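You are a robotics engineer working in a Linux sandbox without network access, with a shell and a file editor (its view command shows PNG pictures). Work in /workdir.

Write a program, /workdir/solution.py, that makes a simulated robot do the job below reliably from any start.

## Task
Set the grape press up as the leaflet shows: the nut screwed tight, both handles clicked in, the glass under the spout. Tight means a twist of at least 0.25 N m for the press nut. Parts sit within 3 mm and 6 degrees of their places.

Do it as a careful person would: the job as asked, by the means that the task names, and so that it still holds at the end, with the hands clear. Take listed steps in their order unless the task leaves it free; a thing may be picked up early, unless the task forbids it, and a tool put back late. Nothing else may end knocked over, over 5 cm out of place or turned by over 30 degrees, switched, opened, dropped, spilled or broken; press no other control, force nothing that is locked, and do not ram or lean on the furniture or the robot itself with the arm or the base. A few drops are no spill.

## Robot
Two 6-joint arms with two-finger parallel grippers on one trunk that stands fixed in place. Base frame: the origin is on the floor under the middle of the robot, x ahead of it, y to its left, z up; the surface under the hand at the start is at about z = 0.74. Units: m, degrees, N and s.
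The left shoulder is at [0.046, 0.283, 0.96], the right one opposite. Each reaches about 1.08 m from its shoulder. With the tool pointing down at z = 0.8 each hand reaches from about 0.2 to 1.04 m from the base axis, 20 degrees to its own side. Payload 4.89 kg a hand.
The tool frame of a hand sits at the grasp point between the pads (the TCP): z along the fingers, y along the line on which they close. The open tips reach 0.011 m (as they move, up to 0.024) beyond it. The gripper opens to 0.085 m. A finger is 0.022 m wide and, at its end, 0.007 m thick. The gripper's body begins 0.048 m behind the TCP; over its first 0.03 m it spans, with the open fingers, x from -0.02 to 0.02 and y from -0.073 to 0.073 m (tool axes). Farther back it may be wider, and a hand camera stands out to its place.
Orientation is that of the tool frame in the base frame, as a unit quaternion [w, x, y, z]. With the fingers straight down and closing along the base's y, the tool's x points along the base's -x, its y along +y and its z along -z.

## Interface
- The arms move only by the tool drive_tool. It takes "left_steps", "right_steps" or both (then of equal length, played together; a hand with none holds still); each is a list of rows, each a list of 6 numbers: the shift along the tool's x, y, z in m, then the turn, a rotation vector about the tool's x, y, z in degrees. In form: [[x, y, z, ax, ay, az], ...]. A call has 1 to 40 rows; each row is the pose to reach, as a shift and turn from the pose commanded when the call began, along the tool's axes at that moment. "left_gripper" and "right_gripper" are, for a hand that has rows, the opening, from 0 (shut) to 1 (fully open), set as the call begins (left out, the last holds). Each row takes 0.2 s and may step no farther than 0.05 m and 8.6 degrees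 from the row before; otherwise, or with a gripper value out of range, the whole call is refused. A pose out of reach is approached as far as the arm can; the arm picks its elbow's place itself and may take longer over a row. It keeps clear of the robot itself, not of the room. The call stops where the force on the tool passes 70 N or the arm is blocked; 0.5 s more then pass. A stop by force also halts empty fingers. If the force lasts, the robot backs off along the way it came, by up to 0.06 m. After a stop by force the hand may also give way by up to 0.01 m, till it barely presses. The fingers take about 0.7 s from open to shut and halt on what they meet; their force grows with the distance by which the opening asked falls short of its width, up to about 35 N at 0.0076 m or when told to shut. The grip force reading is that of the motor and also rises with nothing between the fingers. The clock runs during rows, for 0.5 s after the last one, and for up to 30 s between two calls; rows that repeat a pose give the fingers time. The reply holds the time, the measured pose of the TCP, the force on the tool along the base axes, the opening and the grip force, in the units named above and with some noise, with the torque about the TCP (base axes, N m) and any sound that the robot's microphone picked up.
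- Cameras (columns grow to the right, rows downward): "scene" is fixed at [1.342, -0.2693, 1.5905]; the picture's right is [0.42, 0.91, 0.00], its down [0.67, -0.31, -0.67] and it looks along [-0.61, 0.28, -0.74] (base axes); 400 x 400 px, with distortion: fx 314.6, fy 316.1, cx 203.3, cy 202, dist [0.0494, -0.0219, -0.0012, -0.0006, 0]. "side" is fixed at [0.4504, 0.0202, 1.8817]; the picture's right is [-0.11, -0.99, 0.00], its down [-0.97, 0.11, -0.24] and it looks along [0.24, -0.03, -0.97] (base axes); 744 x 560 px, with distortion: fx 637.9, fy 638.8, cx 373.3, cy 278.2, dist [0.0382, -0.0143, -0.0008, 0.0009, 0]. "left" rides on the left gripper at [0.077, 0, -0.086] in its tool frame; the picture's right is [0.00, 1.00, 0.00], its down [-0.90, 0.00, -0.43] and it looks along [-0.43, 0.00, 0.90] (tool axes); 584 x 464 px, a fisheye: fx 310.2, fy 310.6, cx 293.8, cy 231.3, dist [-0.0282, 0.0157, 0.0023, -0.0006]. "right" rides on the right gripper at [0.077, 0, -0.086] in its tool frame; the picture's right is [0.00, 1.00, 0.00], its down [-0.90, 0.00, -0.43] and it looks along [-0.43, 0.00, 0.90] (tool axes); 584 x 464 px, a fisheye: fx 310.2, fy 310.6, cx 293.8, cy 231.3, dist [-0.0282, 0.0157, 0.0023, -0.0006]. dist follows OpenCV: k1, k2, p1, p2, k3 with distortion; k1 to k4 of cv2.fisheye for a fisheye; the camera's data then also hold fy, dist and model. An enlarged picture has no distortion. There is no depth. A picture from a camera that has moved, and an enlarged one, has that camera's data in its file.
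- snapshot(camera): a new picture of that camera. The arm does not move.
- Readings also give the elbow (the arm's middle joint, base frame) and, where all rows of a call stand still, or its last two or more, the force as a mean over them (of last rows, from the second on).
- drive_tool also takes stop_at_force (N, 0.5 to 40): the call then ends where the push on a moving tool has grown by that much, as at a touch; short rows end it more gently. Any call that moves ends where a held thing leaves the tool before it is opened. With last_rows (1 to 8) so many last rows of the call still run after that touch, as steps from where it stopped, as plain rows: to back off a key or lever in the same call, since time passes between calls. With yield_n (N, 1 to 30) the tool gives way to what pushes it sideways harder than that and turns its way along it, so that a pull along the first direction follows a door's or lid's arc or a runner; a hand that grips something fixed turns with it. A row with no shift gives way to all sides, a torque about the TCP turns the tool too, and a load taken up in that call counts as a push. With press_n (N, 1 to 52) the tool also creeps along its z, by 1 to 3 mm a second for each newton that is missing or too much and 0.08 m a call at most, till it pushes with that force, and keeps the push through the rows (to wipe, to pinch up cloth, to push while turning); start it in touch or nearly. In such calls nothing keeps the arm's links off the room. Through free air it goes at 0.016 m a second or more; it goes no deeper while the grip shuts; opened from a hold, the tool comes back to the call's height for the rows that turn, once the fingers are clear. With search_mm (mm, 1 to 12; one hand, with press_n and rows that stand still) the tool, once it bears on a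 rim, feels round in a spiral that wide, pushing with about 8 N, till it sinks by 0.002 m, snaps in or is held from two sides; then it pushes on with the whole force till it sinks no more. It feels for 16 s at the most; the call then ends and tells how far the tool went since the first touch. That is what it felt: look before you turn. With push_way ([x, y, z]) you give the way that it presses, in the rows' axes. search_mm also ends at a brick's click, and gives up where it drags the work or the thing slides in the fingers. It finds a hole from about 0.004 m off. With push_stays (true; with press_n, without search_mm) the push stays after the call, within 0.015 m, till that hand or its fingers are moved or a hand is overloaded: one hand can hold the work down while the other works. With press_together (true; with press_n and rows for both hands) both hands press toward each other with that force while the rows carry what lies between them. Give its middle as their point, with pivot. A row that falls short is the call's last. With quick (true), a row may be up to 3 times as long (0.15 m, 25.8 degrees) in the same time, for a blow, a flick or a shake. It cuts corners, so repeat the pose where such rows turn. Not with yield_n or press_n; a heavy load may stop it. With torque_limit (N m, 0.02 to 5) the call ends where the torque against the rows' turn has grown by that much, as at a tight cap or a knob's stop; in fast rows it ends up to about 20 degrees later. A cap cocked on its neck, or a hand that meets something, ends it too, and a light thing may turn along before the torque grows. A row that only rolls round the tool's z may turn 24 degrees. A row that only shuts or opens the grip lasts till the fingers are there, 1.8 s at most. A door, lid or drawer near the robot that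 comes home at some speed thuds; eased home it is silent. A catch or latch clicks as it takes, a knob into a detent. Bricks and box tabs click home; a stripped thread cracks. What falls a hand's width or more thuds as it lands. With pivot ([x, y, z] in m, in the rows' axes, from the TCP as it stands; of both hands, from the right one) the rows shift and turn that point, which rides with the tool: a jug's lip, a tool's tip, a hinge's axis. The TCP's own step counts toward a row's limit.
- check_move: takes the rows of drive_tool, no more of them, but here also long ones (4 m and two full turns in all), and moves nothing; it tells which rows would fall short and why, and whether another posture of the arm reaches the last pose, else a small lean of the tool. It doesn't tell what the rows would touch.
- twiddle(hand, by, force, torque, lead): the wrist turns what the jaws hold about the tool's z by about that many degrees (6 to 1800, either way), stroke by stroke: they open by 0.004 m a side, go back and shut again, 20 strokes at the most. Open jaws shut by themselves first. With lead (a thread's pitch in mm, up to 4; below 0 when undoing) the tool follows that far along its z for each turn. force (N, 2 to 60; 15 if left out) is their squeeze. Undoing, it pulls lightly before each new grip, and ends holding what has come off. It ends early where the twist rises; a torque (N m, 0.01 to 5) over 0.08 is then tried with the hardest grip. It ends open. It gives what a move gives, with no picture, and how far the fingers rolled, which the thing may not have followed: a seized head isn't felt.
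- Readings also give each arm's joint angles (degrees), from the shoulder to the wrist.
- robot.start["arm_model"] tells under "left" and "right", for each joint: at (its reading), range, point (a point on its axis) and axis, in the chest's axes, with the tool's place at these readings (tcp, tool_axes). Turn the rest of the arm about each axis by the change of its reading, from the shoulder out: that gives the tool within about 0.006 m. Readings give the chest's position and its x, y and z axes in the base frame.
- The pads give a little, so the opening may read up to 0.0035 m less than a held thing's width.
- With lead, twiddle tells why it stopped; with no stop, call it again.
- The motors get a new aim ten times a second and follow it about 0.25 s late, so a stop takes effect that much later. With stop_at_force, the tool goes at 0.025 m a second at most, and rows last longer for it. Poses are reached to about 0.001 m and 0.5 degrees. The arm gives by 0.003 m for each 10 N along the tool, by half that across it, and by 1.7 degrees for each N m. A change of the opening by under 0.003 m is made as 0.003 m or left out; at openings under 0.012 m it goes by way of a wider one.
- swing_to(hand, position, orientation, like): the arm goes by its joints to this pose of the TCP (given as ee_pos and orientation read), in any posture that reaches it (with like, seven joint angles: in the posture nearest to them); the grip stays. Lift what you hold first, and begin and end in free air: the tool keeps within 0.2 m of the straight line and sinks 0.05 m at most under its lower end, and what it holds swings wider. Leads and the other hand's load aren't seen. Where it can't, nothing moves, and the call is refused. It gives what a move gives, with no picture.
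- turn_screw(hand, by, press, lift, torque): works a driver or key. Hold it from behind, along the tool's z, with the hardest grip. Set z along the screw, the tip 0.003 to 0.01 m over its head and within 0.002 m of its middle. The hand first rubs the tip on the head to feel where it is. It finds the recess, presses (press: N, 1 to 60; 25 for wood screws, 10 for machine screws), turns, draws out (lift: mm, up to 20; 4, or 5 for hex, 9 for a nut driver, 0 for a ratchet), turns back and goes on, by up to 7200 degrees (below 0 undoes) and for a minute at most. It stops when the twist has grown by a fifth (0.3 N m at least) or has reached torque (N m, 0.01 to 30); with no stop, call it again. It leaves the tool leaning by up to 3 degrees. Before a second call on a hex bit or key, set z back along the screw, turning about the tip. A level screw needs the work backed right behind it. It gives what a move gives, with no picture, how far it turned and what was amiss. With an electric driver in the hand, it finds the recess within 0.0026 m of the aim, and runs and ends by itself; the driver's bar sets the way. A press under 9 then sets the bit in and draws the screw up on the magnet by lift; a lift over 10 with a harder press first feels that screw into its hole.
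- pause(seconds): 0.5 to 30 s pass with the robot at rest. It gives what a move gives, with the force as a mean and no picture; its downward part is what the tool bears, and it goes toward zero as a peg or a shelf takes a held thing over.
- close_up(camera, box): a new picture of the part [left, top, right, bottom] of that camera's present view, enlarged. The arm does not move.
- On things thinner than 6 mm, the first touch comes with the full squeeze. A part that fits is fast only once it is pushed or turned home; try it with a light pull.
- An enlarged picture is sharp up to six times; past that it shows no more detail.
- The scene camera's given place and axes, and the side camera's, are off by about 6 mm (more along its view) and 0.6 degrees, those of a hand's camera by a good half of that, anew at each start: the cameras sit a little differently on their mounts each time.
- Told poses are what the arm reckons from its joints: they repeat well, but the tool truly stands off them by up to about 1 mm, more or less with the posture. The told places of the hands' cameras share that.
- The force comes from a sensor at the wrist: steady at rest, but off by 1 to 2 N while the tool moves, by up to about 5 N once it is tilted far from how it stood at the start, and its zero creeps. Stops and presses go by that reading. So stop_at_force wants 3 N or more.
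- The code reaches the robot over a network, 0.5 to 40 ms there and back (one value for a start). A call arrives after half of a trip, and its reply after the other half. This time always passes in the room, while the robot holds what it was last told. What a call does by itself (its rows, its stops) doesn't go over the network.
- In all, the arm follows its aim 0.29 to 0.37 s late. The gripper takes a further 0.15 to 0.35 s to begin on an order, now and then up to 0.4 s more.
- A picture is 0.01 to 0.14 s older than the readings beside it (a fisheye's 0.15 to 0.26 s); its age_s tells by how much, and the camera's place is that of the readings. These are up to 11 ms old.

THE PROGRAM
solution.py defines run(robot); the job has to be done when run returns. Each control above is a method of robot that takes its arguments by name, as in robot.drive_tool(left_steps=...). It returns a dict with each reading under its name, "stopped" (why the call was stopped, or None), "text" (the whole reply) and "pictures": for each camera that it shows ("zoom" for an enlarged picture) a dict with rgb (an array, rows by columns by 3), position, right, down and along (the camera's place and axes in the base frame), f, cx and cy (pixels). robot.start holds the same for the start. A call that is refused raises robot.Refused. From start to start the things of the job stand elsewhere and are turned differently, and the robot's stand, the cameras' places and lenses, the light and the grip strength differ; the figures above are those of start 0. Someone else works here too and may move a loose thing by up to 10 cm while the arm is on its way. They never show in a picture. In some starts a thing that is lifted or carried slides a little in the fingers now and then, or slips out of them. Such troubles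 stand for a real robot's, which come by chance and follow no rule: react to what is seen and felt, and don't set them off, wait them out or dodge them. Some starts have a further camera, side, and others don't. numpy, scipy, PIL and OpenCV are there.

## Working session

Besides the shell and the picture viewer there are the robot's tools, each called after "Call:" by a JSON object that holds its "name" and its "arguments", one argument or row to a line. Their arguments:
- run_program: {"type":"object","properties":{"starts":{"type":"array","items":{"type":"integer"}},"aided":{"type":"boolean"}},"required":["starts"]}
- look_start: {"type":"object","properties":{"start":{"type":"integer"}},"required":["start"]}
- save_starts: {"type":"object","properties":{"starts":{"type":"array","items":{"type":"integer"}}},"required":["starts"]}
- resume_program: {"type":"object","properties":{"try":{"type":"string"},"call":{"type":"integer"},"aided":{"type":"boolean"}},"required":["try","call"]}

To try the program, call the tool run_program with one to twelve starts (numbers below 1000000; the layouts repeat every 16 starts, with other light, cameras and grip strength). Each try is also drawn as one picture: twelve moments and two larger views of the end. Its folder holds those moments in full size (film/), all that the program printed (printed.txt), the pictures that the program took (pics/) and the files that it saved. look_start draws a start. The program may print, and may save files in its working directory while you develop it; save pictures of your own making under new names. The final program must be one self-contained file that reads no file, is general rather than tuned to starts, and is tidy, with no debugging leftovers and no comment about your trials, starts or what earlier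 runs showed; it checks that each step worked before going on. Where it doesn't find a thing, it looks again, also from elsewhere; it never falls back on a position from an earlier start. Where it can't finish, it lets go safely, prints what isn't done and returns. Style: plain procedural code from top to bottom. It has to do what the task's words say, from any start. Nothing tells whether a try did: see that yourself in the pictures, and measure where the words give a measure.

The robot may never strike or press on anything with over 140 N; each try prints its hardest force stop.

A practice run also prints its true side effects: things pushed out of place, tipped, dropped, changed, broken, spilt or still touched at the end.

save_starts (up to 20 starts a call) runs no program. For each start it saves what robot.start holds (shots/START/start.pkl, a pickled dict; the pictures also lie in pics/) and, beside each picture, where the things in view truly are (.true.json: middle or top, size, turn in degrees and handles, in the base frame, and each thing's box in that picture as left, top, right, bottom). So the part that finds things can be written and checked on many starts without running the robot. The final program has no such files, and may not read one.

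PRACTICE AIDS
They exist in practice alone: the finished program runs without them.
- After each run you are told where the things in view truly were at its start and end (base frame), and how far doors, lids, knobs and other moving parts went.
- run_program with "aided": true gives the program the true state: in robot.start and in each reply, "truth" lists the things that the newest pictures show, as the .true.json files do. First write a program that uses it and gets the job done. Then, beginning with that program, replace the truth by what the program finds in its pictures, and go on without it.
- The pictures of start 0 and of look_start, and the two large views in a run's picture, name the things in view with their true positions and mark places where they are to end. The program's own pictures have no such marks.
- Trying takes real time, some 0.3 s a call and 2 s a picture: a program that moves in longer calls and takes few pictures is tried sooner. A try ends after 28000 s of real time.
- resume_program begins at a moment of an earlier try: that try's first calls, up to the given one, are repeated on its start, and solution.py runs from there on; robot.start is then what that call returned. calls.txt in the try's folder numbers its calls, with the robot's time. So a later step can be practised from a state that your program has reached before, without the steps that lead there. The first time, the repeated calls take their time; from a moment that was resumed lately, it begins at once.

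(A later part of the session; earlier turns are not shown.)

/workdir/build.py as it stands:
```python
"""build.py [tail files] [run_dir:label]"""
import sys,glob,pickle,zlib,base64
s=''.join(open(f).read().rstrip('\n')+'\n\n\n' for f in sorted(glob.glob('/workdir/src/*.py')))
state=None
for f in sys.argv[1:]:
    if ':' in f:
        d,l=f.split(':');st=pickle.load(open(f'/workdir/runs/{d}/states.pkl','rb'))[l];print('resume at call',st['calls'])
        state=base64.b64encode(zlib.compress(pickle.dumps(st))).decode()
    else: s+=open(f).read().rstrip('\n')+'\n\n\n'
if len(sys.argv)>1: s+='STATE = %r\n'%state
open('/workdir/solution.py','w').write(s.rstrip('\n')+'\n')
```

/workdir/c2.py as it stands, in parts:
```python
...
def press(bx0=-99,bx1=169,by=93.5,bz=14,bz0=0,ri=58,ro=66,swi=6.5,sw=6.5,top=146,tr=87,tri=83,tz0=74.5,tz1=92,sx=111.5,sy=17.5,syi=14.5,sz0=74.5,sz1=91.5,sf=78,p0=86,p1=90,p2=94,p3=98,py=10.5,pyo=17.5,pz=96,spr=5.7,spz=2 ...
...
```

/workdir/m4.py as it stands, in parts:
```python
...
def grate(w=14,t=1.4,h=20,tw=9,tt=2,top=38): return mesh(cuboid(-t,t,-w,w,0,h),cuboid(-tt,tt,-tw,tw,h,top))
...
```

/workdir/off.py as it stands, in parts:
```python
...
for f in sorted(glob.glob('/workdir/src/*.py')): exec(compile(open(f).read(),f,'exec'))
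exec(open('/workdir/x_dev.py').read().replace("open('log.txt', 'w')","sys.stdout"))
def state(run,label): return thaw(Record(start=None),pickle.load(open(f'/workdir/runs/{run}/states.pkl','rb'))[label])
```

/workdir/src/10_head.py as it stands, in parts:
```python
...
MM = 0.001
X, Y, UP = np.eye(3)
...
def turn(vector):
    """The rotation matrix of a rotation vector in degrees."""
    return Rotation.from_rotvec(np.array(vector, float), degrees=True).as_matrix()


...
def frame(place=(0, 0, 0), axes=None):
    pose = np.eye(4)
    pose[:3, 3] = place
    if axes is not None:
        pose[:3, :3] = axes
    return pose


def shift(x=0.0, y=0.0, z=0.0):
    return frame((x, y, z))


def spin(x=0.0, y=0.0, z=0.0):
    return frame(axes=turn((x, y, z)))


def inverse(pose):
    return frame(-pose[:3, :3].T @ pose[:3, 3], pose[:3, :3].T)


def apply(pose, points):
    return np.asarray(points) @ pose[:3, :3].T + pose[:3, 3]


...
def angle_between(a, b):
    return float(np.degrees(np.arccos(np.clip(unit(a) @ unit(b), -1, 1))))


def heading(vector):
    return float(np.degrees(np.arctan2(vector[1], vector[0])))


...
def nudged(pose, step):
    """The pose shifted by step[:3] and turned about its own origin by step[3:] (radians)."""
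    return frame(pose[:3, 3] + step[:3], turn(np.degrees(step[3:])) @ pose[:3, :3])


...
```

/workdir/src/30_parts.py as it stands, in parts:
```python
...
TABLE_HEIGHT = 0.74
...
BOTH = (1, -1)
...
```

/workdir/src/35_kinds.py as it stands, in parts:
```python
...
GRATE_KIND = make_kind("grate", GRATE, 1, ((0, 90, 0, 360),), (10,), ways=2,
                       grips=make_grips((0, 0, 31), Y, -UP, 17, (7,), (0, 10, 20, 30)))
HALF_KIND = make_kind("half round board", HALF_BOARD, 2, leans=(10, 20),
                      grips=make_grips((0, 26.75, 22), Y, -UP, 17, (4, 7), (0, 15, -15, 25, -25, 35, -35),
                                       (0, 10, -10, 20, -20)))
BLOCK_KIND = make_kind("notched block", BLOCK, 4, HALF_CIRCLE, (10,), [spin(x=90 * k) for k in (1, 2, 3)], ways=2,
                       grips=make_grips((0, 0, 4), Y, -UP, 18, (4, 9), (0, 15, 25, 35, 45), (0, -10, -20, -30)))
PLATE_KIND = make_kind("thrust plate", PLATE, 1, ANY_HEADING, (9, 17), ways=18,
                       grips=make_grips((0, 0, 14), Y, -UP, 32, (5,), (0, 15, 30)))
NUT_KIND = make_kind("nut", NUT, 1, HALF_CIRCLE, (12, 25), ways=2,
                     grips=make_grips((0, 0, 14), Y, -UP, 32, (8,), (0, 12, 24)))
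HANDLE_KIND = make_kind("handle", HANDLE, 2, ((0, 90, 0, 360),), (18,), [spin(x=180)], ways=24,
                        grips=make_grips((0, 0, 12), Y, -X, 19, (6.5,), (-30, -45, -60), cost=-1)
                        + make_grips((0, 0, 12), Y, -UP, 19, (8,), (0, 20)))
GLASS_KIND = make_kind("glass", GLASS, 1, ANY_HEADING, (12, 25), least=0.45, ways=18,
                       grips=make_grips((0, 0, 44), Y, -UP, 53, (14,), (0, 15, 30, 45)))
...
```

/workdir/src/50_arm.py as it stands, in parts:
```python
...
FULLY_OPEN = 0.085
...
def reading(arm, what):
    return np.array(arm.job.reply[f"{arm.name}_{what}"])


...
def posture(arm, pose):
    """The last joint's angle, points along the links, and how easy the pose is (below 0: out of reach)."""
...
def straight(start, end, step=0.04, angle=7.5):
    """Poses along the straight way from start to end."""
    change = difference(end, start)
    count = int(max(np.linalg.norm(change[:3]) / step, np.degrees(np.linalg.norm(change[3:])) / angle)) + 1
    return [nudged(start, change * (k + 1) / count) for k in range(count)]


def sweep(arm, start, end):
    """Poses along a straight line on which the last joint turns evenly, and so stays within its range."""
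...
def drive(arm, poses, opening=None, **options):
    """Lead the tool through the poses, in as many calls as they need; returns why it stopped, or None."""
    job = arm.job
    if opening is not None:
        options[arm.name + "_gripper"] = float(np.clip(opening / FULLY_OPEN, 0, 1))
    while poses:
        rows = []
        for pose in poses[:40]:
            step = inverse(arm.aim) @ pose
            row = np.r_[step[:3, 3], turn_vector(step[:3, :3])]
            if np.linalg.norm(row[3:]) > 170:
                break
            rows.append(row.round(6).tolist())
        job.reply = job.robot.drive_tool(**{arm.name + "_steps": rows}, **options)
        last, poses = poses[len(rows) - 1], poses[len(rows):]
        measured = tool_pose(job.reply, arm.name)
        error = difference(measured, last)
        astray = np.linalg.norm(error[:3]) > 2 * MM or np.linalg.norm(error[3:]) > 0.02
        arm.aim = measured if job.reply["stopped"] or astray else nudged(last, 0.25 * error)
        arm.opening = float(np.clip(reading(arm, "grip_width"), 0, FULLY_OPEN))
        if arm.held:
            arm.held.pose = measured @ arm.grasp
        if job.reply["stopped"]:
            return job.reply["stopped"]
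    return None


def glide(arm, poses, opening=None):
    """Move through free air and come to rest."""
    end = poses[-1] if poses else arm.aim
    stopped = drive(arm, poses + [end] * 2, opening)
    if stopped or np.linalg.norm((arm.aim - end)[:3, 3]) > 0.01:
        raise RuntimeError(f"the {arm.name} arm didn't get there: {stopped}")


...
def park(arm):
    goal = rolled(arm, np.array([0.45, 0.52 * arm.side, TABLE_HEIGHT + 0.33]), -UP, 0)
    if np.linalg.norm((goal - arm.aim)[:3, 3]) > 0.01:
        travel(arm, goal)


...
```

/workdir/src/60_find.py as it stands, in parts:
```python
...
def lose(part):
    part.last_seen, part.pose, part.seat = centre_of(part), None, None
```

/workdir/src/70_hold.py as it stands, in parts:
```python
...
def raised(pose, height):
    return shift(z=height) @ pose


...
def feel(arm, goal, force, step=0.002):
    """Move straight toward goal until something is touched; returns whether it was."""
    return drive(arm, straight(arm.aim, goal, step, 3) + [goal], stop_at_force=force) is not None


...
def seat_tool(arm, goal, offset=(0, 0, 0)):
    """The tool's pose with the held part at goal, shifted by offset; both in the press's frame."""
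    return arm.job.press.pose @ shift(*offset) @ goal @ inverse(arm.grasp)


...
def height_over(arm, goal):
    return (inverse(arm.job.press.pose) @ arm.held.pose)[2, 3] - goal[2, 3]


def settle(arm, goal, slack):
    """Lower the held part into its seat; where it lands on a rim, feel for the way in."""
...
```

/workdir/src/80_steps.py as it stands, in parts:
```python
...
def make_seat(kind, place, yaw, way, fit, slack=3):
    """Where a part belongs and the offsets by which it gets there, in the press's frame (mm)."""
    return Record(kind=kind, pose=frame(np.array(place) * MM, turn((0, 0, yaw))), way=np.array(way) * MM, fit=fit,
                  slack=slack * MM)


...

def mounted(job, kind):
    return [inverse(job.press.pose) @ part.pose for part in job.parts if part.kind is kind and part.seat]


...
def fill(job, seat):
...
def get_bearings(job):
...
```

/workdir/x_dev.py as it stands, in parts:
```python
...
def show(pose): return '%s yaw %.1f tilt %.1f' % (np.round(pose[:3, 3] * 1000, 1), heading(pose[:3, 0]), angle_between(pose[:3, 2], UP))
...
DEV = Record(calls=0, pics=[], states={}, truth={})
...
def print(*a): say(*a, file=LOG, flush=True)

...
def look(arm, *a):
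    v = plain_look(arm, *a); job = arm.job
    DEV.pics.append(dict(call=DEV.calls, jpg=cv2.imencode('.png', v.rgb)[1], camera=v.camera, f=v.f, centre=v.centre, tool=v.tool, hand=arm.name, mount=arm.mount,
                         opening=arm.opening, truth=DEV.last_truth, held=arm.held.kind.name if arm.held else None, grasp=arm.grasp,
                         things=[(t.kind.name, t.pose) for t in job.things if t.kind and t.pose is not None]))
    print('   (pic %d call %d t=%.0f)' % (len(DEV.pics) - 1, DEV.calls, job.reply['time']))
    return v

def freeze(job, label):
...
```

View /workdir/v/a.png

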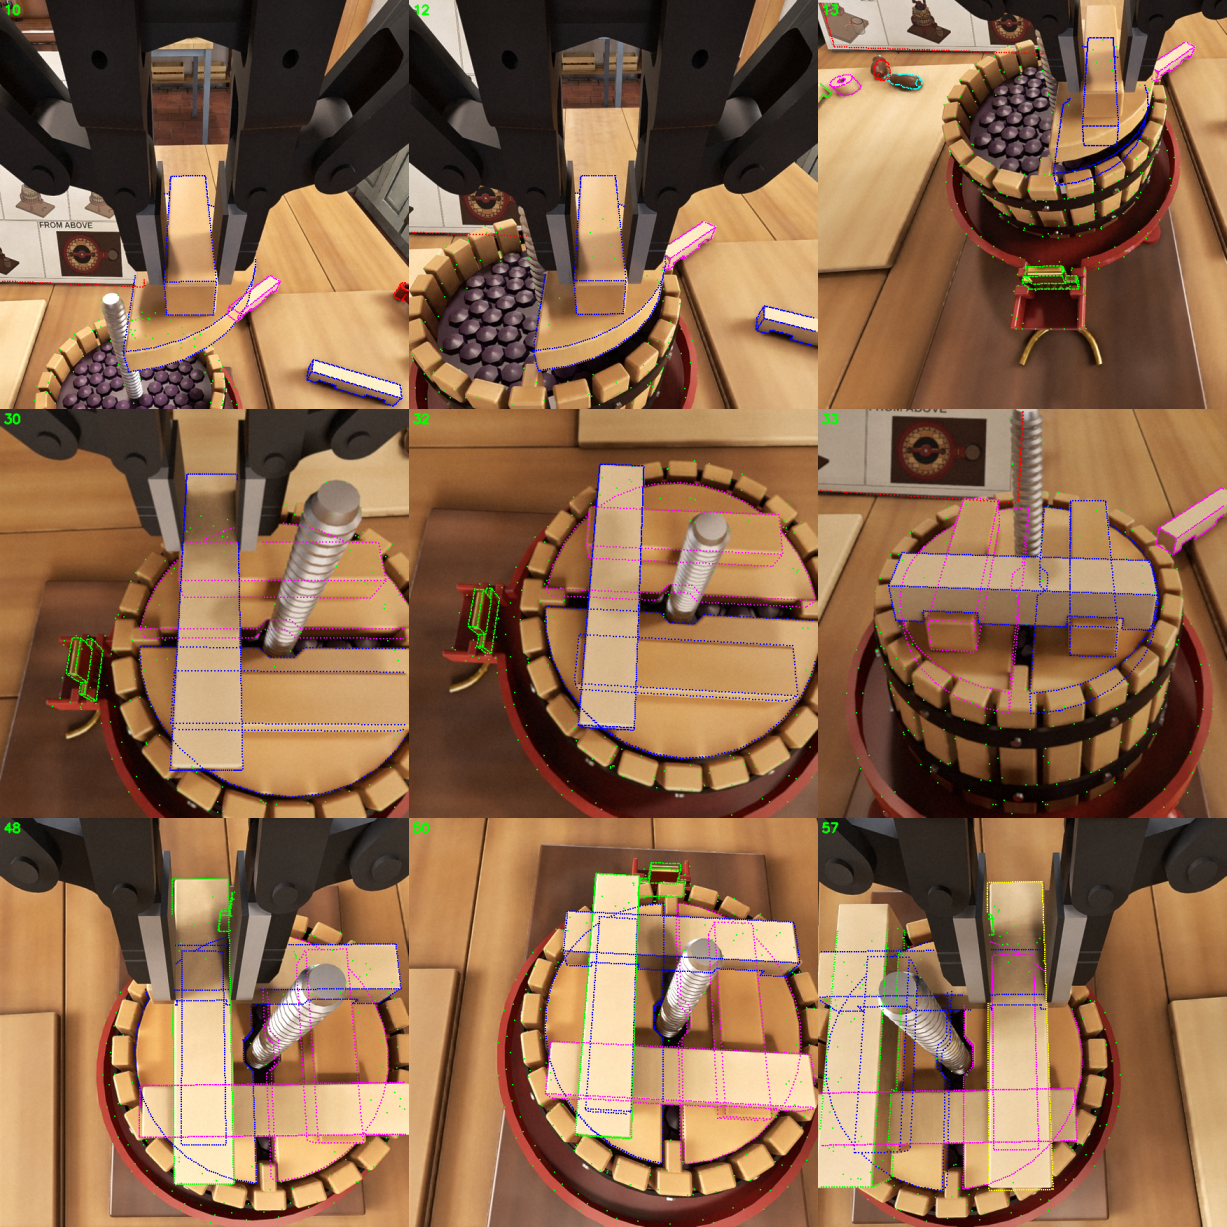

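View /workdir/runs/014_start0/film.png

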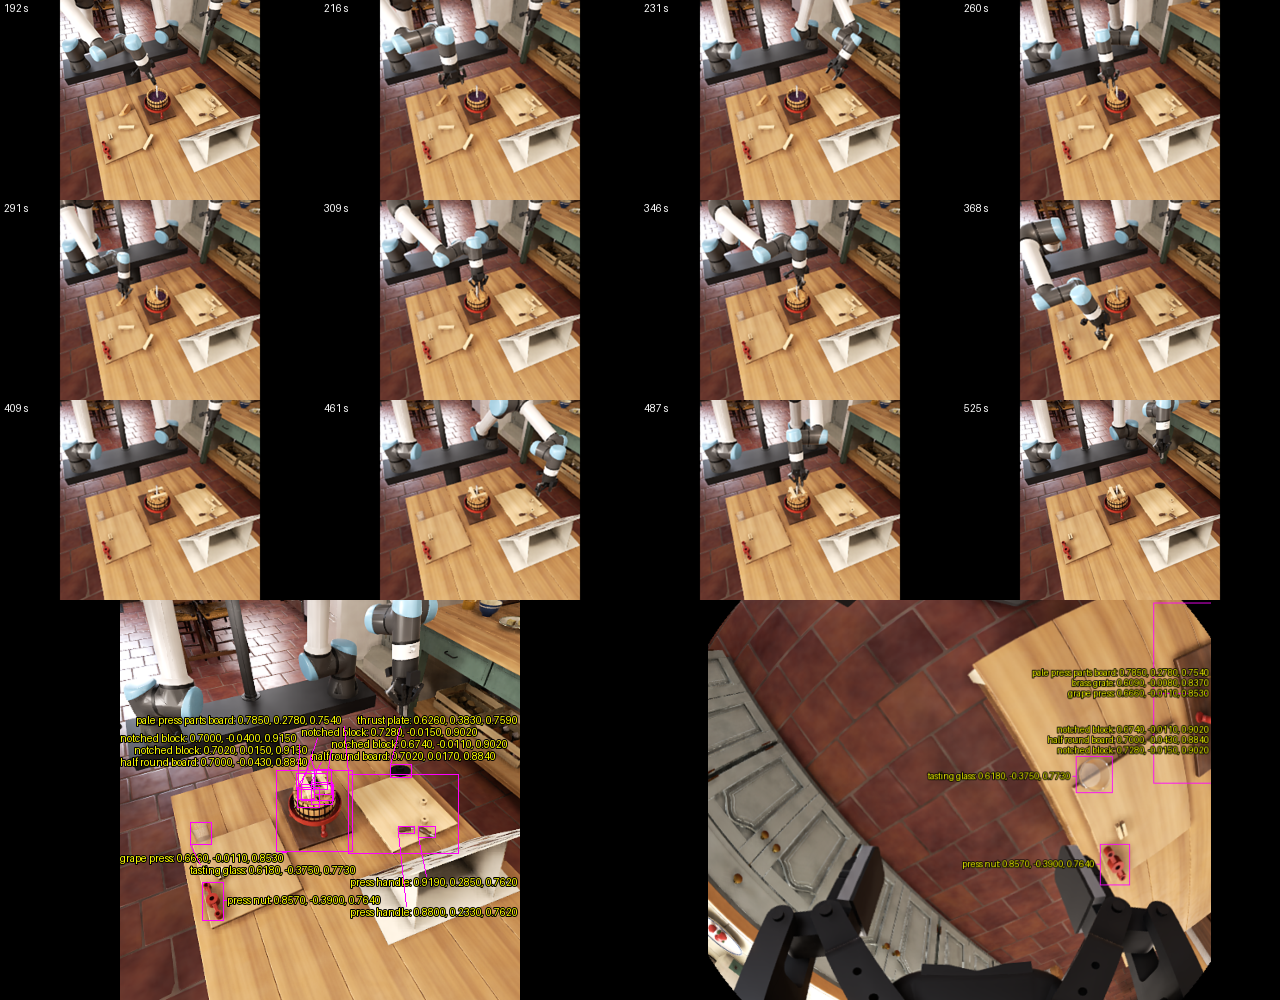

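```bash
cd /workdir && python - <<'E'
p='src/50_arm.py';s=open(p).read()
s=s.replace('''        arm.aim = measured if job.reply["stopped"] or astray else nudged(last, 0.25 * error)
        arm.opening = float(np.clip(reading(arm, "grip_width"), 0, FULLY_OPEN))
        if arm.held:
            arm.held.pose = measured @ arm.grasp
''','''        arm.aim = measured if job.reply["stopped"] or astray or "press_n" in options else nudged(last, 0.25 * error)
        before, arm.opening = arm.opening, float(np.clip(reading(arm, "grip_width"), 0, FULLY_OPEN))
        if arm.held:
            part, arm.held.pose = arm.held, measured @ arm.grasp
            if arm.opening < 0.5 * before or "left the tool" in (job.reply["stopped"] or ""):
                arm.held = None
                lose(part)
                raise RuntimeError(f"the {part.kind.name} has slipped out of the fingers")
''')
open(p,'w').write(s)
p='src/80_steps.py';s=open(p).read()
s=s.replace('''def mounted(job''','''def twist(arm, angle, step, **options):
    """Turn the tool clockwise about the spindle; returns by how much it did, and why it stopped."""
    start, axis = arm.aim, arm.job.press.pose
    count = int(abs(angle) / step) + 1
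    poses = [axis @ spin(z=-angle * (k + 1) / count) @ inverse(axis) @ start for k in range(count)]
    stopped = drive(arm, poses + poses[-1:], **options)
    return (heading(start[:3, 1]) - heading(arm.aim[:3, 1]) - angle + 180) % 360 - 180 + angle, stopped


def screw(arm, seat, goal):
    nut = arm.held
    settle(arm, goal, seat.slack)
    freeze(arm.job, "nuttouch")
    for k in range(3):
        z = arm.aim[2, 3]
        print("roll", posture(arm, arm.aim).roll)
        turned, stopped = twist(arm, 30, 7, press_n=5, torque_limit=0.3)
        print("stroke", turned, (arm.aim[2, 3] - z) * 1000, arm.job.reply[arm.name + "_torque"], reading(arm, "wrist_force"), posture(arm, arm.aim).roll)
    raise ValueError


def mounted(job''')
open(p,'w').write(s)
p='x_dev.py';s=open(p).read()
s=s.replace("""    print('   (pic %d call %d t=%.0f)' % (len(DEV.pics) - 1, DEV.calls, job.reply['time']))""","""    note = ''
    if arm.held and DEV.last_truth:
        pose = v.tool @ arm.grasp; c = apply(pose, arm.held.model.middle)
        t = min(DEV.last_truth, key=lambda t: np.linalg.norm(c - t['centre']))
        note = 'TRUE held off (tool axes) %s tilt %s (thought %.0f)' % (((t['centre'] - c) @ v.tool[:3, :3] * 1000).round(1), t['tilt'], angle_between(pose[:3, 2], UP))
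    print('   (pic %d call %d t=%.0f)' % (len(DEV.pics) - 1, DEV.calls, job.reply['time']), note)""")
open(p,'w').write(s)
E
cat > x_s2.py <<'E'
def script(job):
    fill(job, make_seat(PLATE_KIND, (0, 0, 183.5), 0, [(0, 0, 70), (0, 0, 48)], lay))
    freeze(job, 'plate')
    fill(job, make_seat(NUT_KIND, (0, 0, 221), 0, [(0, 0, 30), (0, 0, 10)], screw, 3))
E
python build.py x_dev.py x_s2.py 014_start0:high1
```

```text
resume at call 257
```

Call:
{"name": "resume_program", "arguments": {
  "try": "runs/014_start0",
  "call": 257,
  "aided": true
}}

```text
start 0: the program ran to its end; ended at 599 s after 49 calls; force stops 0; side effects: press nut is still touched; picture: runs/015_start0/film.png
truly, at the start (base frame, m): grape press middle [0.666, -0.011, 0.853], turned 177.0 degrees; half round board middle [0.611, 0.258, 0.759], turned 96.0 degrees; half round board middle [0.622, -0.211, 0.764], turned -40.0 degrees; notched block middle [0.823, 0.386, 0.761], turned 0.0 degrees; notched block middle [0.761, -0.249, 0.761], turned 66.0 degrees; notched block middle [0.819, 0.333, 0.761], turned -172.0 degrees; notched block middle [0.908, -0.163, 0.761], turned 131.0 degrees; thrust plate middle [0.635, 0.381, 0.761], turned -88.0 degrees; brass grate middle [0.78, -0.352, 0.771], turned -90.0 degrees; tasting glass middle [0.618, -0.375, 0.773], turned -168.0 degrees; press nut middle [0.857, -0.39, 0.764], turned -173.0 degrees; press handle middle [0.919, 0.285, 0.761], turned 116.0 degrees; press handle middle [0.88, 0.233, 0.761], turned 163.0 degrees; pale press parts board middle [0.785, 0.278, 0.754], turned -89.0 degrees; dark press parts board middle [0.78, -0.282, 0.752], turned -90.0 degrees
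truly, at the end (base frame, m): grape press middle [0.666, -0.011, 0.853], turned 177.0 degrees; half round board middle [0.699, -0.043, 0.884], turned 177.0 degrees; half round board middle [0.702, 0.017, 0.884], turned -3.0 degrees; notched block middle [0.823, 0.386, 0.761], turned 0.0 degrees; notched block middle [0.674, -0.011, 0.902], turned 87.0 degrees; notched block middle [0.7, -0.04, 0.915], turned -4.0 degrees; notched block middle [0.728, -0.014, 0.902], turned -93.0 degrees; thrust plate middle [0.701, -0.013, 0.931], turned -113.0 degrees; brass grate middle [0.609, -0.008, 0.837], turned -2.0 degrees; tasting glass middle [0.618, -0.375, 0.773], turned -168.0 degrees; press nut middle [0.701, -0.013, 0.965], turned 87.0 degrees; press handle middle [0.919, 0.285, 0.762], turned 116.0 degrees; press handle middle [0.88, 0.233, 0.762], turned 163.0 degrees; dark press parts board middle [0.78, -0.282, 0.752], turned -90.0 degrees; pale press parts board middle [0.785, 0.278, 0.754], turned -89.0 degrees
plan.goal)
    ~~~~~~~~^^^^^^^^^^^^^^^^^^^^^^
  File "solution.py", line 1232, in screw
    raise ValueError
ValueError
```

```bash
cd /workdir && cat runs/015_start0/log.txt | cut -c1-260 | head -70
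```

```text
   (pic 0 call 259 t=506) 
   (pic 1 call 261 t=510) 
examined thrust plate [637.7 380.5 752. ] yaw 0.8 tilt 17.0 [0.81 0.62]
plan 0.52 0.0 [[-1.0, 0.0, 0.0, 0.0], [0.0, 1.0, 0.0, 0.0], [0.0, 0.0, -1.0, 0.033]]
   (pic 2 call 263 t=514) 
before taking [637.8 380.5 752.1] yaw 1.3 tilt 16.8 0.7
grip 0.032 34.9 [-0.6 -1.6  0.5]
   (pic 3 call 269 t=527) TRUE held off (tool axes) [0.8 0.1 0. ] tilt 0 (thought 0)
in hand [-0.  -0.   0.  -0.1 -0.1  0.1] 0.66 [-0.1 -0.   0.1 -0.2 -0.2  0.1] 0.66
   (pic 4 call 270 t=527) TRUE held off (tool axes) [0.8 0.1 0. ] tilt 0 (thought 0)
press [ 0.4 -0.3 -0.1  0.  -0.   0.1] 0.78
   (pic 5 call 272 t=529) TRUE held off (tool axes) [ 0.6 -0.5  0.5] tilt 0 (thought 0)
in hand [-0.   0.   0.  -0.1 -0.   0.1] 0.68 [-0.1  0.   0.1 -0.1 -0.1  0.1] 0.68
   (pic 6 call 273 t=529) TRUE held off (tool axes) [ 0.6 -0.4  0.5] tilt 0 (thought 0)
press [ 0.1  0.1 -0.2 -0.  -0.   0. ] 0.75
   [276 drive_tool: stopped in row 11 (left hand): the force on the tool changed by as much as was asked | []]
touch 0.4 [ 0.3 -1.1 -0.7]
   (pic 7 call 280 t=547) 
   (pic 8 call 283 t=554) 
examined thrust plate [700.6 -14.4 922. ] yaw -24.0 tilt 8.0 [0.59 0.68]
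MOUNTED thrust plate [  0.6   1.6 181.7] yaw 159.0 tilt 7.9
== STATE plate call 283 t 554.0
   (pic 9 call 287 t=566) 
   (pic 10 call 289 t=569) 
examined nut [ 857.2 -390.1  752.3] yaw 7.1 tilt 0.6 [0.79 0.71]
plan 0.47 0.0 [[1.0, -0.0, 0.0, 0.0], [-0.0, -1.0, 0.0, 0.0], [0.0, -0.0, -1.0, 0.03]]
   (pic 11 call 291 t=574) 
before taking [ 857.2 -390.   752.3] yaw -172.6 tilt 0.4 0.81
grip 0.0304 34.5 [-0.3  0.3  0.4]
   (pic 12 call 297 t=586) TRUE held off (tool axes) [ 0.5 -0.1  0.4] tilt 1 (thought 0)
in hand [ 0.1 -0.   0.1 -0.  -0.1  0.1] 0.79 [ 0.2 -0.   0.3 -0.  -0.   0.1] 0.8
   (pic 13 call 298 t=586) TRUE held off (tool axes) [ 0.4 -0.   0.3] tilt 1 (thought 0)
press [-0.1  0.1  0.2  0.  -0.  -0. ] 0.7
   (pic 14 call 300 t=588) TRUE held off (tool axes) [ 0.6 -0.2  0.6] tilt 1 (thought 0)
in hand [ 0.1 -0.   0.1 -0.   0.1  0. ] 0.79 [ 0.2  0.   0.1 -0.1  0.2  0. ] 0.79
   (pic 15 call 301 t=588) TRUE held off (tool axes) [ 0.5 -0.2  0.6] tilt 1 (thought 0)
press [-0.1  0.3 -0.1  0.   0.  -0. ] 0.7
touch -3.4 [-0.2  0.4 -2. ]
== STATE nuttouch call 303 t 593.2
roll 25.29920549176639
stroke 29.956835302656714 -3.691601903328179 [0.08, 0.06, 0.0] [ 0.  -0.7  2.2] 55.25164448279346
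roll 55.25164448279346
stroke 30.094898402065837 -0.19999999999997797 [0.07, 0.0, 0.05] [ 0.  -0.6  2.4] 85.34525654920017
roll 85.34525654920017
stroke 30.15341713538291 -0.09999999999998899 [0.07, 0.0, 0.06] [-0.2 -0.5  2.5] 115.50157621611682
Traceback (most recent call last):
  File "solution.py", line 1359, in run
    script(job)
    ~~~~~~^^^^^
  File "solution.py", line 1369, in script
    fill(job, make_seat(NUT_KIND, (0, 0, 221), 0, [(0, 0, 30), (0, 0, 10)], screw, 3))
    ~~~~^^^^^^^^^^^^^^^^^^^^^^^^^^^^^^^^^^^^^^^^^^^^^^^^^^^^^^^^^^^^^^^^^^^^^^^^^^^^^^
  File "solution.py", line 1257, in fill
    return mount(job, seat)
  File "solution.py", line 1247, in mount
    seat.fit(arm, seat, plan.goal)
    ~~~~~~~~^^^^^^^^^^^^^^^^^^^^^^
  File "solution.py", line 1232, in screw
    raise ValueError
ValueError

== STATE crash call 306 t 598.7
```

```bash
cd /workdir
python - <<'E'
p='src/80_steps.py';s=open(p).read()
a=s.index('def screw');b=s.index('def mounted(job')
s=s[:a]+'''def on_spindle(job, pose):
    """The upright pose on the spindle with this pose's height and heading."""
    return frame((*job.press.pose[:2, 3], pose[2, 3]), turn((0, 0, heading(pose[:3, 0]))))


def screw(arm, seat, goal):
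    nut, job, grip = arm.held, arm.job, NUT_KIND.grips[0]
    settle(arm, goal, seat.slack)
    for k in range(14):
        nut.pose = on_spindle(job, nut.pose)
        arm.held = None
        drive(arm, [arm.aim] * 2, grip.width + 0.01)
        tools = [nut.pose @ alike @ grip.pose for alike in NUT_KIND.alike]
        tool = min(tools, key=lambda tool: abs(posture(arm, tool).roll + 75))
        clear = raised(arm.aim, 0.024)
        glide(arm, straight(arm.aim, clear, 0.012) + [clear] + sweep(arm, clear, raised(tool, 0.024)) + [raised(tool, 0.024)])
        feel(arm, tool, 6, 0.004)
        zero = reading(arm, "torque")[2]
        drive(arm, [arm.aim] * 4, 0)
        arm.held, arm.grasp = nut, inverse(arm.aim) @ nut.pose
        print("regrip", arm.opening, posture(arm, arm.aim).roll, reading(arm, "wrist_force"), reading(arm, "torque"))
        for part in range(3):
            z = arm.aim[2, 3]
            turned, stopped = twist(arm, 60, 6, press_n=4, torque_limit=0.3)
            print("stroke", round(turned), round((arm.aim[2, 3] - z) * 1000, 1), round((nut.pose[2, 3] - TABLE_HEIGHT) * 1000, 1), reading(arm, "torque"), reading(arm, "wrist_force"), round(posture(arm, arm.aim).roll))
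            if stopped:
                for _ in range(4):
                    if reading(arm, "torque")[2] - zero > 0.45:
                        break
                    turned, stopped = twist(arm, 10, 1, torque_limit=0.2)
                    print("fine", round(turned, 1), reading(arm, "torque"), reading(arm, "wrist_force"))
                return


def click(arm, seat, goal):
    settle(arm, goal, seat.slack)
    down = (-UP @ arm.aim[:3, :3]).tolist()
    for force in (12, 22, 32):
        drive(arm, [arm.aim] * 6, press_n=force, push_way=down)
        print("push", force, round(height_over(arm, goal) * 1000, 1), reading(arm, "wrist_force"), reading(arm, "torque"))
        if "click" in arm.job.reply["text"]:
            break
    print(feel(arm, raised(arm.aim, 0.003), 5, 0.001), reading(arm, "wrist_force"), round(height_over(arm, goal) * 1000, 1))


def slide(arm, seat, goal):
    feel(arm, seat_tool(arm, goal, seat.way[-1] * (1, 1, 0) - 0.002 * UP), 3, 0.001)
    print("down", show(inverse(arm.job.press.pose) @ arm.held.pose))
    glide(arm, [raised(arm.aim, 0.0007)])
    feel(arm, shift(*(arm.job.press.pose[:3, :3] @ (-seat.way[-1][0] - 0.003, 0, 0))) @ arm.aim, 3, 0.001)
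    print("slid", show(inverse(arm.job.press.pose) @ arm.held.pose), reading(arm, "wrist_force"))


'''+s[b:]
s+='''

def assemble(job):
    if job.grate.pose is not None:
        fill(job, make_seat(GRATE_KIND, (92.5, 0, 78.3), 0, [(10, 0, 60), (0, 0, 23)], lay))
    for side in BOTH:
        fill(job, make_seat(HALF_KIND, (0, 0, 130), 90 - 90 * side, [(0, 14 * side, 110), (0, 14 * side, 30), (0, 0, 22)], lay, 6))
    _, y, z = np.mean(mounted(job, HALF_KIND), 0)[:3, 3] / MM
    for side in BOTH:
        fill(job, make_seat(BLOCK_KIND, (26.75 * side, y, z + 32), 90, [(0, 0, 80), (0, 0, 12)], lay))
    x = np.mean(mounted(job, BLOCK_KIND), 0)[0, 3] / MM
    for side in BOTH:
        fill(job, make_seat(BLOCK_KIND, (x, 26.75 * side, z + 44.5), 0, [(0, 0, 68), (0, 0, 12)], lay))
    fill(job, make_seat(PLATE_KIND, (0, 0, z + 53.5), 0, [(0, 0, 70), (0, 0, 48)], lay))
    freeze(job, "plate")
    fill(job, make_seat(NUT_KIND, (0, 0, 213), 0, [(0, 0, 40), (0, 0, 18)], screw, 4))
    freeze(job, "nut")
    nut = mounted(job, NUT_KIND)[0]
    for side in BOTH:
        fill(job, make_seat(HANDLE_KIND, apply(nut, (0.048 * side, 0, 0.036)) / MM, 0, [(0, 0, 45), (0, 0, 19)], click, 9))
    fill(job, make_seat(GLASS_KIND, (133, 0, 14), 0, [(20, 0, 40), (12, 0, 4)], slide))
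    for arm in job.arms:
        park(arm)
'''
open(p,'w').write(s)
E
cat > x_s1.py <<'E'
def script(job):
    get_bearings(job)
    freeze(job, 'bearings')
    assemble(job)
E
python build.py x_dev.py x_s1.py
```

```text
(no output)
```

Call:
{"name": "run_program", "arguments": {
  "starts": [0,1,2,3],
  "aided": true
}}

```text
start 0: the program ran to its end; ended at 1295 s after 665 calls; force stops 0; side effects: none; picture: runs/016_start0/film.png
truly, at the start (base frame, m): grape press middle [0.666, -0.011, 0.853], turned 177.0 degrees; half round board middle [0.611, 0.258, 0.759], turned 96.0 degrees; half round board middle [0.622, -0.211, 0.764], turned -40.0 degrees; notched block middle [0.823, 0.386, 0.761], turned 0.0 degrees; notched block middle [0.761, -0.249, 0.761], turned 66.0 degrees; notched block middle [0.819, 0.333, 0.761], turned -172.0 degrees; notched block middle [0.908, -0.163, 0.761], turned 131.0 degrees; thrust plate middle [0.635, 0.381, 0.761], turned -88.0 degrees; brass grate middle [0.78, -0.352, 0.771], turned -90.0 degrees; tasting glass middle [0.618, -0.375, 0.773], turned -168.0 degrees; press nut middle [0.857, -0.39, 0.764], turned -173.0 degrees; press handle middle [0.919, 0.285, 0.761], turned 116.0 degrees; press handle middle [0.88, 0.233, 0.761], turned 163.0 degrees; pale press parts board middle [0.785, 0.278, 0.754], turned -89.0 degrees; dark press parts board middle [0.78, -0.282, 0.752], turned -90.0 degrees
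truly, at the end (base frame, m): grape press middle [0.652, -0.005, 0.853], turned 179.0 degrees; half round board middle [0.686, 0.024, 0.884], turned 0.0 degrees; half round board middle [0.686, -0.036, 0.884], turned 179.0 degrees; notched block middle [0.687, 0.021, 0.915], turned 0.0 degrees; notched block middle [0.66, -0.006, 0.902], turned 89.0 degrees; notched block middle [0.687, -0.033, 0.915], turned 179.0 degrees; notched block middle [0.713, -0.007, 0.902], turned -91.0 degrees; thrust plate middle [0.687, -0.006, 0.934], turned -111.0 degrees; brass grate middle [0.593, -0.005, 0.837], turned -1.0 degrees; tasting glass middle [0.571, -0.004, 0.784], turned -164.0 degrees; press nut middle [0.687, -0.005, 0.956], turned 146.0 degrees; press handle middle [0.726, -0.032, 0.979], turned 179.0 degrees; press handle middle [0.647, 0.021, 0.98], turned -160.0 degrees
truly, parts that move: blue gift box left inner wall turns from 90 (shut) to 0 (open) degrees: 0 at the start, 0 to 0 on the way, 0 at the end; blue gift box right front ear turns from 90 (shut) to 0 (open) degrees: -0 at the start, -0 to -0 on the way, -0 at the end; blue gift box front wall turns from 90 (shut) to 0 (open) degrees: 0 at the start, 0 to 0 on the way, 0 at the end

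start 1: the program ran to its end; ended at 1638 s after 909 calls; force stops 0; side effects: none; picture: runs/016_start1/film.png
truly, at the start (base frame, m): grape press middle [0.657, -0.058, 0.853], turned -178.0 degrees; half round board middle [0.625, 0.206, 0.766], turned -103.0 degrees; half round board middle [0.544, -0.263, 0.754], turned 128.0 degrees; notched block middle [0.705, 0.177, 0.761], turned -90.0 degrees; notched block middle [0.681, -0.272, 0.761], turned -118.0 degrees; notched block middle [0.809, 0.186, 0.761], turned 38.0 degrees; notched block middle [0.854, -0.267, 0.761], turned -133.0 degrees; thrust plate middle [0.656, 0.339, 0.762], turned 142.0 degrees; brass grate middle [0.737, -0.401, 0.771], turned -96.0 degrees; tasting glass middle [0.652, -0.393, 0.778], turned -96.0 degrees; press nut middle [0.825, -0.417, 0.764], turned 2.0 degrees; press handle middle [0.883, 0.3, 0.756], turned -11.0 degrees; press handle middle [0.796, 0.301, 0.761], turned -136.0 degrees; pale press parts board middle [0.73, 0.232, 0.754], turned -90.0 degrees; dark press parts board middle [0.743, -0.332, 0.752], turned -96.0 degrees
truly, at the end (base frame, m): grape press middle [0.657, -0.059, 0.853], turned -178.0 degrees; half round board middle [0.691, -0.028, 0.884], turned 2.0 degrees; half round board middle [0.693, -0.088, 0.884], turned -178.0 degrees; notched block middle [0.719, -0.057, 0.902], turned -89.0 degrees; notched block middle [0.666, -0.059, 0.902], turned -88.0 degrees; notched block middle [0.691, -0.031, 0.915], turned 2.0 degrees; notched block middle [0.693, -0.085, 0.915], turned -178.0 degrees; thrust plate middle [0.692, -0.058, 0.934], turned 126.0 degrees; brass grate middle [0.601, -0.061, 0.837],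 turned 2.0 degrees; tasting glass middle [0.652, -0.393, 0.778], turned -96.0 degrees; press nut middle [0.692, -0.058, 0.956], turned -17.0 degrees; press handle middle [0.883, 0.3, 0.756], turned -19.0 degrees; press handle middle [0.646, -0.044, 0.979], turned 125.0 degrees
truly, parts that move: blue gift box left inner wall turns from 90 (shut) to 0 (open) degrees: 0 at the start, 0 to 0 on the way, 0 at the end
ne 1303, in fill
    raise RuntimeError(f"the {seat.kind.name} isn't in place")
RuntimeError: the handle isn't in place

start 2: the program ran to its end; ended at 1543 s after 783 calls; force stops 0; side effects: press nut is still touched; picture: runs/016_start2/film.png
truly, at the start (base frame, m): grape press middle [0.647, 0.052, 0.853], turned -1.0 degrees; half round board middle [0.497, 0.238, 0.76], turned 46.0 degrees; half round board middle [0.561, -0.135, 0.766], turned -168.0 degrees; notched block middle [0.81, 0.28, 0.761], turned 48.0 degrees; notched block middle [0.803, -0.204, 0.761], turned 92.0 degrees; notched block middle [0.795, 0.4, 0.761], turned 136.0 degrees; notched block middle [0.716, -0.213, 0.761], turned 91.0 degrees; thrust plate middle [0.543, 0.393, 0.762], turned 166.0 degrees; brass grate middle [0.662, -0.299, 0.771], turned -93.0 degrees; tasting glass middle [0.526, -0.31, 0.778], turned -156.0 degrees; press nut middle [0.799, -0.327, 0.764], turned 25.0 degrees; press handle middle [0.691, 0.28, 0.761], turned 165.0 degrees; press handle middle [0.745, 0.252, 0.761], turned -169.0 degrees; dark press parts board middle [0.665, -0.229, 0.752], turned -93.0 degrees; pale press parts board middle [0.68, 0.332, 0.754], turned -90.0 degrees
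truly, at the end (base frame, m): grape press middle [0.649, 0.051, 0.853], turned -1.0 degrees; half round board middle [0.614, 0.02, 0.884], turned 179.0 degrees; half round board middle [0.615, 0.081, 0.884], turned -1.0 degrees; notched block middle [0.588, 0.05, 0.902], turned -92.0 degrees; notched block middle [0.615, 0.076, 0.915], turned -1.0 degrees; notched block middle [0.613, 0.021, 0.915], turned 179.0 degrees; notched block middle [0.642, 0.05, 0.902], turned 88.0 degrees; thrust plate middle [0.614, 0.052, 0.934], turned 123.0 degrees; brass grate middle [0.662, -0.299, 0.771], turned -93.0 degrees; tasting glass middle [0.526, -0.31, 0.778], turned -156.0 degrees; press nut middle [0.614, 0.052, 0.956], turned -51.0 degrees; press handle middle [0.584, 0.089, 0.979], turned 129.0 degrees; press handle middle [0.804, -0.254, 0.781], turned -125.0 degrees; dark press parts board middle [0.665, -0.229, 0.752], turned -93.0 degrees; pale press parts board middle [0.68, 0.332, 0.754], turned -90.0 degrees; press leaflet middle [0.984, 0.238, 0.873], turned -90.0 degrees
truly, parts that move: blue gift box front wall turns from 90 (shut) to 0 (open) degrees: 0 at the start, 0 to 0 on the way, 0 at the end; blue gift box left inner wall turns from 90 (shut) to 0 (open) degrees: 0 at the start, 0 to 0 on the way, 0 at the end
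ne 1303, in fill
    raise RuntimeError(f"the {seat.kind.name} isn't in place")
RuntimeError: the handle isn't in place

start 3: the program ran to its end; ended at 499 s after 255 calls; force stops 0; side effects: none; picture: runs/016_start3/film.png
truly, at the start (base frame, m): grape press middle [0.63, 0.1, 0.853], turned -90.0 degrees; half round board middle [0.491, 0.363, 0.766], turned -19.0 degrees; half round board middle [0.442, -0.081, 0.754], turned 87.0 degrees; notched block middle [0.62, 0.342, 0.761], turned 73.0 degrees; notched block middle [0.587, -0.093, 0.761], turned -166.0 degrees; notched block middle [0.765, 0.329, 0.761], turned 60.0 degrees; notched block middle [0.726, -0.269, 0.761], turned 157.0 degrees; thrust plate middle [0.517, 0.471, 0.762], turned 115.0 degrees; brass grate middle [0.63, -0.252, 0.771], turned -90.0 degrees; tasting glass middle [0.532, -0.308, 0.778], turned -72.0 degrees; press nut middle [0.76, -0.14, 0.764], turned -115.0 degrees; press handle middle [0.687, 0.314, 0.761], turned 109.0 degrees; press handle middle [0.698, 0.391, 0.761], turned -166.0 degrees; pale press parts board middle [0.63, 0.382, 0.754], turned -90.0 degrees; dark press parts board middle [0.63, -0.182, 0.752], turned -90.0 degrees; press leaflet middle [0.915, 0.295, 0.873], turned -91.0 degrees
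truly, at the end (base frame, m): grape press middle [0.63, 0.1, 0.853], turned -90.0 degrees; half round board middle [0.661, 0.135, 0.884], turned -90.0 degrees; half round board middle [0.6, 0.135, 0.884], turned 90.0 degrees; notched block middle [0.63, 0.108, 0.902], turned 0.0 degrees; notched block middle [0.631, 0.162, 0.902], turned 180.0 degrees; notched block middle [0.657, 0.136, 0.915], turned -90.0 degrees; notched block middle [0.716, -0.273, 0.761], turned 148.0 degrees; thrust plate middle [0.517, 0.471, 0.762], turned 115.0 degrees; brass grate middle [0.63, 0.043, 0.837], turned -91.0 degrees; tasting glass middle [0.532, -0.308, 0.778], turned -72.0 degrees; press nut middle [0.76, -0.14, 0.764], turned -115.0 degrees; press handle middle [0.687, 0.314, 0.761], turned 109.0 degrees; press handle middle [0.698, 0.391, 0.761], turned -166.0 degrees; dark press parts board middle [0.63, -0.182, 0.752], turned -90.0 degrees; pale press parts board middle [0.63, 0.382, 0.754], turned -90.0 degrees
truly, parts that move: blue gift box back wall turns from 90 (shut) to 0 (open) degrees: -0 at the start, -0 to -0 on the way, -0 at the end; blue gift box left back ear turns from 90 (shut) to 0 (open) degrees: 0 at the start, 0 to 0 on the way, 0 at the end; blue gift box left lid wing turns from 90 (shut) to 0 (open) degrees: 0 at the start, 0 to 0 on the way, 0 at the end
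, in fill
    raise RuntimeError(f"the {seat.kind.name} isn't in place")
RuntimeError: the notched block isn't in place
```

```bash
cd /workdir; for s in 0 1 2 3; do echo "=== $s"; grep -E "SETBACK|MOUNTED|Error|heard" runs/016_start$s/log.txt | cut -c1-200; done
```

```text
=== 0
MOUNTED grate [92.9  0.2 79.4] yaw 0.0 tilt 2.4
MOUNTED half round board [  0.2   0.8 129.2] yaw -0.2 tilt 1.5
MOUNTED half round board [  0.4   0.1 129.9] yaw -179.2 tilt 1.0
MOUNTED notched block [ 26.3   0.4 162.1] yaw 90.2 tilt 0.3
MOUNTED notched block [-27.    1.  162.6] yaw 89.9 tilt 0.8
MOUNTED notched block [ -0.7  27.4 173.3] yaw 179.6 tilt 3.1
SETBACK no loose notched block is to be seen
SETBACK no loose notched block is to be seen
SETBACK there is no way to hold the notched block
MOUNTED notched block [ -0.7 -26.4 175.2] yaw -179.7 tilt 2.4
MOUNTED thrust plate [  0.1   0.7 184.1] yaw 156.6 tilt 0.3
MOUNTED nut [ -0.    0.2 203.9] yaw -38.9 tilt 0.0
   [551 drive_tool:  | ['heard: snap']]
MOUNTED handle [ 38.4 -30.6 221.3] yaw -14.9 tilt 1.0
   [579 drive_tool:  | ['heard: snap']]
   [584 drive_tool:  | ['heard: pop']]
MOUNTED handle [-36.9  30.3 225.5] yaw -15.1 tilt 1.5
SETBACK no loose glass is to be seen
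MOUNTED glass [129.5  -0.3  18.5] yaw 0.9 tilt 0.6
=== 1
MOUNTED grate [90.8  0.1 77.5] yaw -179.9 tilt 0.4
MOUNTED half round board [  0.1   0.  129.2] yaw 0.1 tilt 1.2
MOUNTED half round board [  0.8   0.3 128.7] yaw 179.8 tilt 1.1
MOUNTED notched block [ 26.7   0.4 162. ] yaw -90.2 tilt 0.1
MOUNTED notched block [-27.8   0.2 159.8] yaw -90.2 tilt 2.7
MOUNTED notched block [ -0.3  27.  174.5] yaw -179.6 tilt 2.4
MOUNTED notched block [ -0.2 -27.  174.7] yaw -180.0 tilt 3.3
MOUNTED thrust plate [ -0.7   0.1 183.5] yaw 159.2 tilt 0.1
MOUNTED nut [ -0.2  -0.1 203.8] yaw -20.4 tilt 0.1
   [419 drive_tool:  | ['heard: snap']]
MOUNTED handle [ 49.7 -18.8 212.8] yaw -30.1 tilt 1.3
SETBACK no loose handle is to be seen
SETBACK no loose handle is to be seen
SETBACK no loose handle is to be seen
SETBACK no loose handle is to be seen
    raise RuntimeError(f"the {seat.kind.name} isn't in place")
RuntimeError: the handle isn't in place
=== 2
MOUNTED half round board [  0.1  -0.3 128.8] yaw -0.4 tilt 0.8
MOUNTED half round board [ -0.    0.2 129.1] yaw -179.4 tilt 1.2
MOUNTED notched block [ 26.6   0.  163.2] yaw 89.8 tilt 2.1
MOUNTED notched block [-26.5  -0.2 161.4] yaw 89.5 tilt 0.1
MOUNTED notched block [ -0.   26.5 174.5] yaw 179.8 tilt 1.7
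MOUNTED notched block [ -1.1 -30.7 174.5] yaw 179.3 tilt 0.7
MOUNTED thrust plate [ -0.1   0.2 183.6] yaw -21.2 tilt 0.2
MOUNTED nut [ -0.1  -0.4 203.2] yaw 137.6 tilt 0.5
   [392 drive_tool:  | ['heard: snap']]
SETBACK the handle has slipped out of the fingers
SETBACK the left arm didn't get there: None
   [440 drive_tool: stopped in row 2 (left hand): the held thing left the tool | ['the left tool went since the first touch: [-0.0065, 0.0035, -0.013]', 'heard: thud']]
SETBACK the handle has slipped out of the fingers
   [474 drive_tool:  | ['heard: thud']]
MOUNTED handle [-40.8  31.3 189.1] yaw -150.2 tilt 4.0
SETBACK no loose handle is to be seen
SETBACK no loose handle is to be seen
SETBACK something is in the fingers' way at the handle
   [783 drive_tool: stopped in row 4 (right hand): the held thing left the tool | ['heard: thud, thud, thud']]
SETBACK the handle has slipped out of the fingers
    raise RuntimeError(f"the {seat.kind.name} isn't in place")
RuntimeError: the handle isn't in place
=== 3
MOUNTED grate [92.8  0.2 78.5] yaw -179.7 tilt 2.3
MOUNTED half round board [ -0.1   0.6 130. ] yaw -0.3 tilt 0.7
MOUNTED half round board [  0.1   0.  130.3] yaw -179.9 tilt 0.9
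MOUNTED notched block [ 27.1  -0.  161.9] yaw 89.9 tilt 3.6
MOUNTED notched block [-27.3   1.2 162.7] yaw -90.5 tilt 1.1
SETBACK there is no free way for the left arm
SETBACK there is no free way for the left arm
MOUNTED notched block [ -0.7  27.6 174.3] yaw 179.7 tilt 3.9
   [235 drive_tool: stopped in row 7 (right hand): the held thing left the tool | ['heard: thud']]
SETBACK the notched block has slipped out of the fingers
SETBACK there is no way to hold the notched block
SETBACK there is no way to hold the notched block
SETBACK there is no way to hold the notched block
    raise RuntimeError(f"the {seat.kind.name} isn't in place")
RuntimeError: the notched block isn't in place
```

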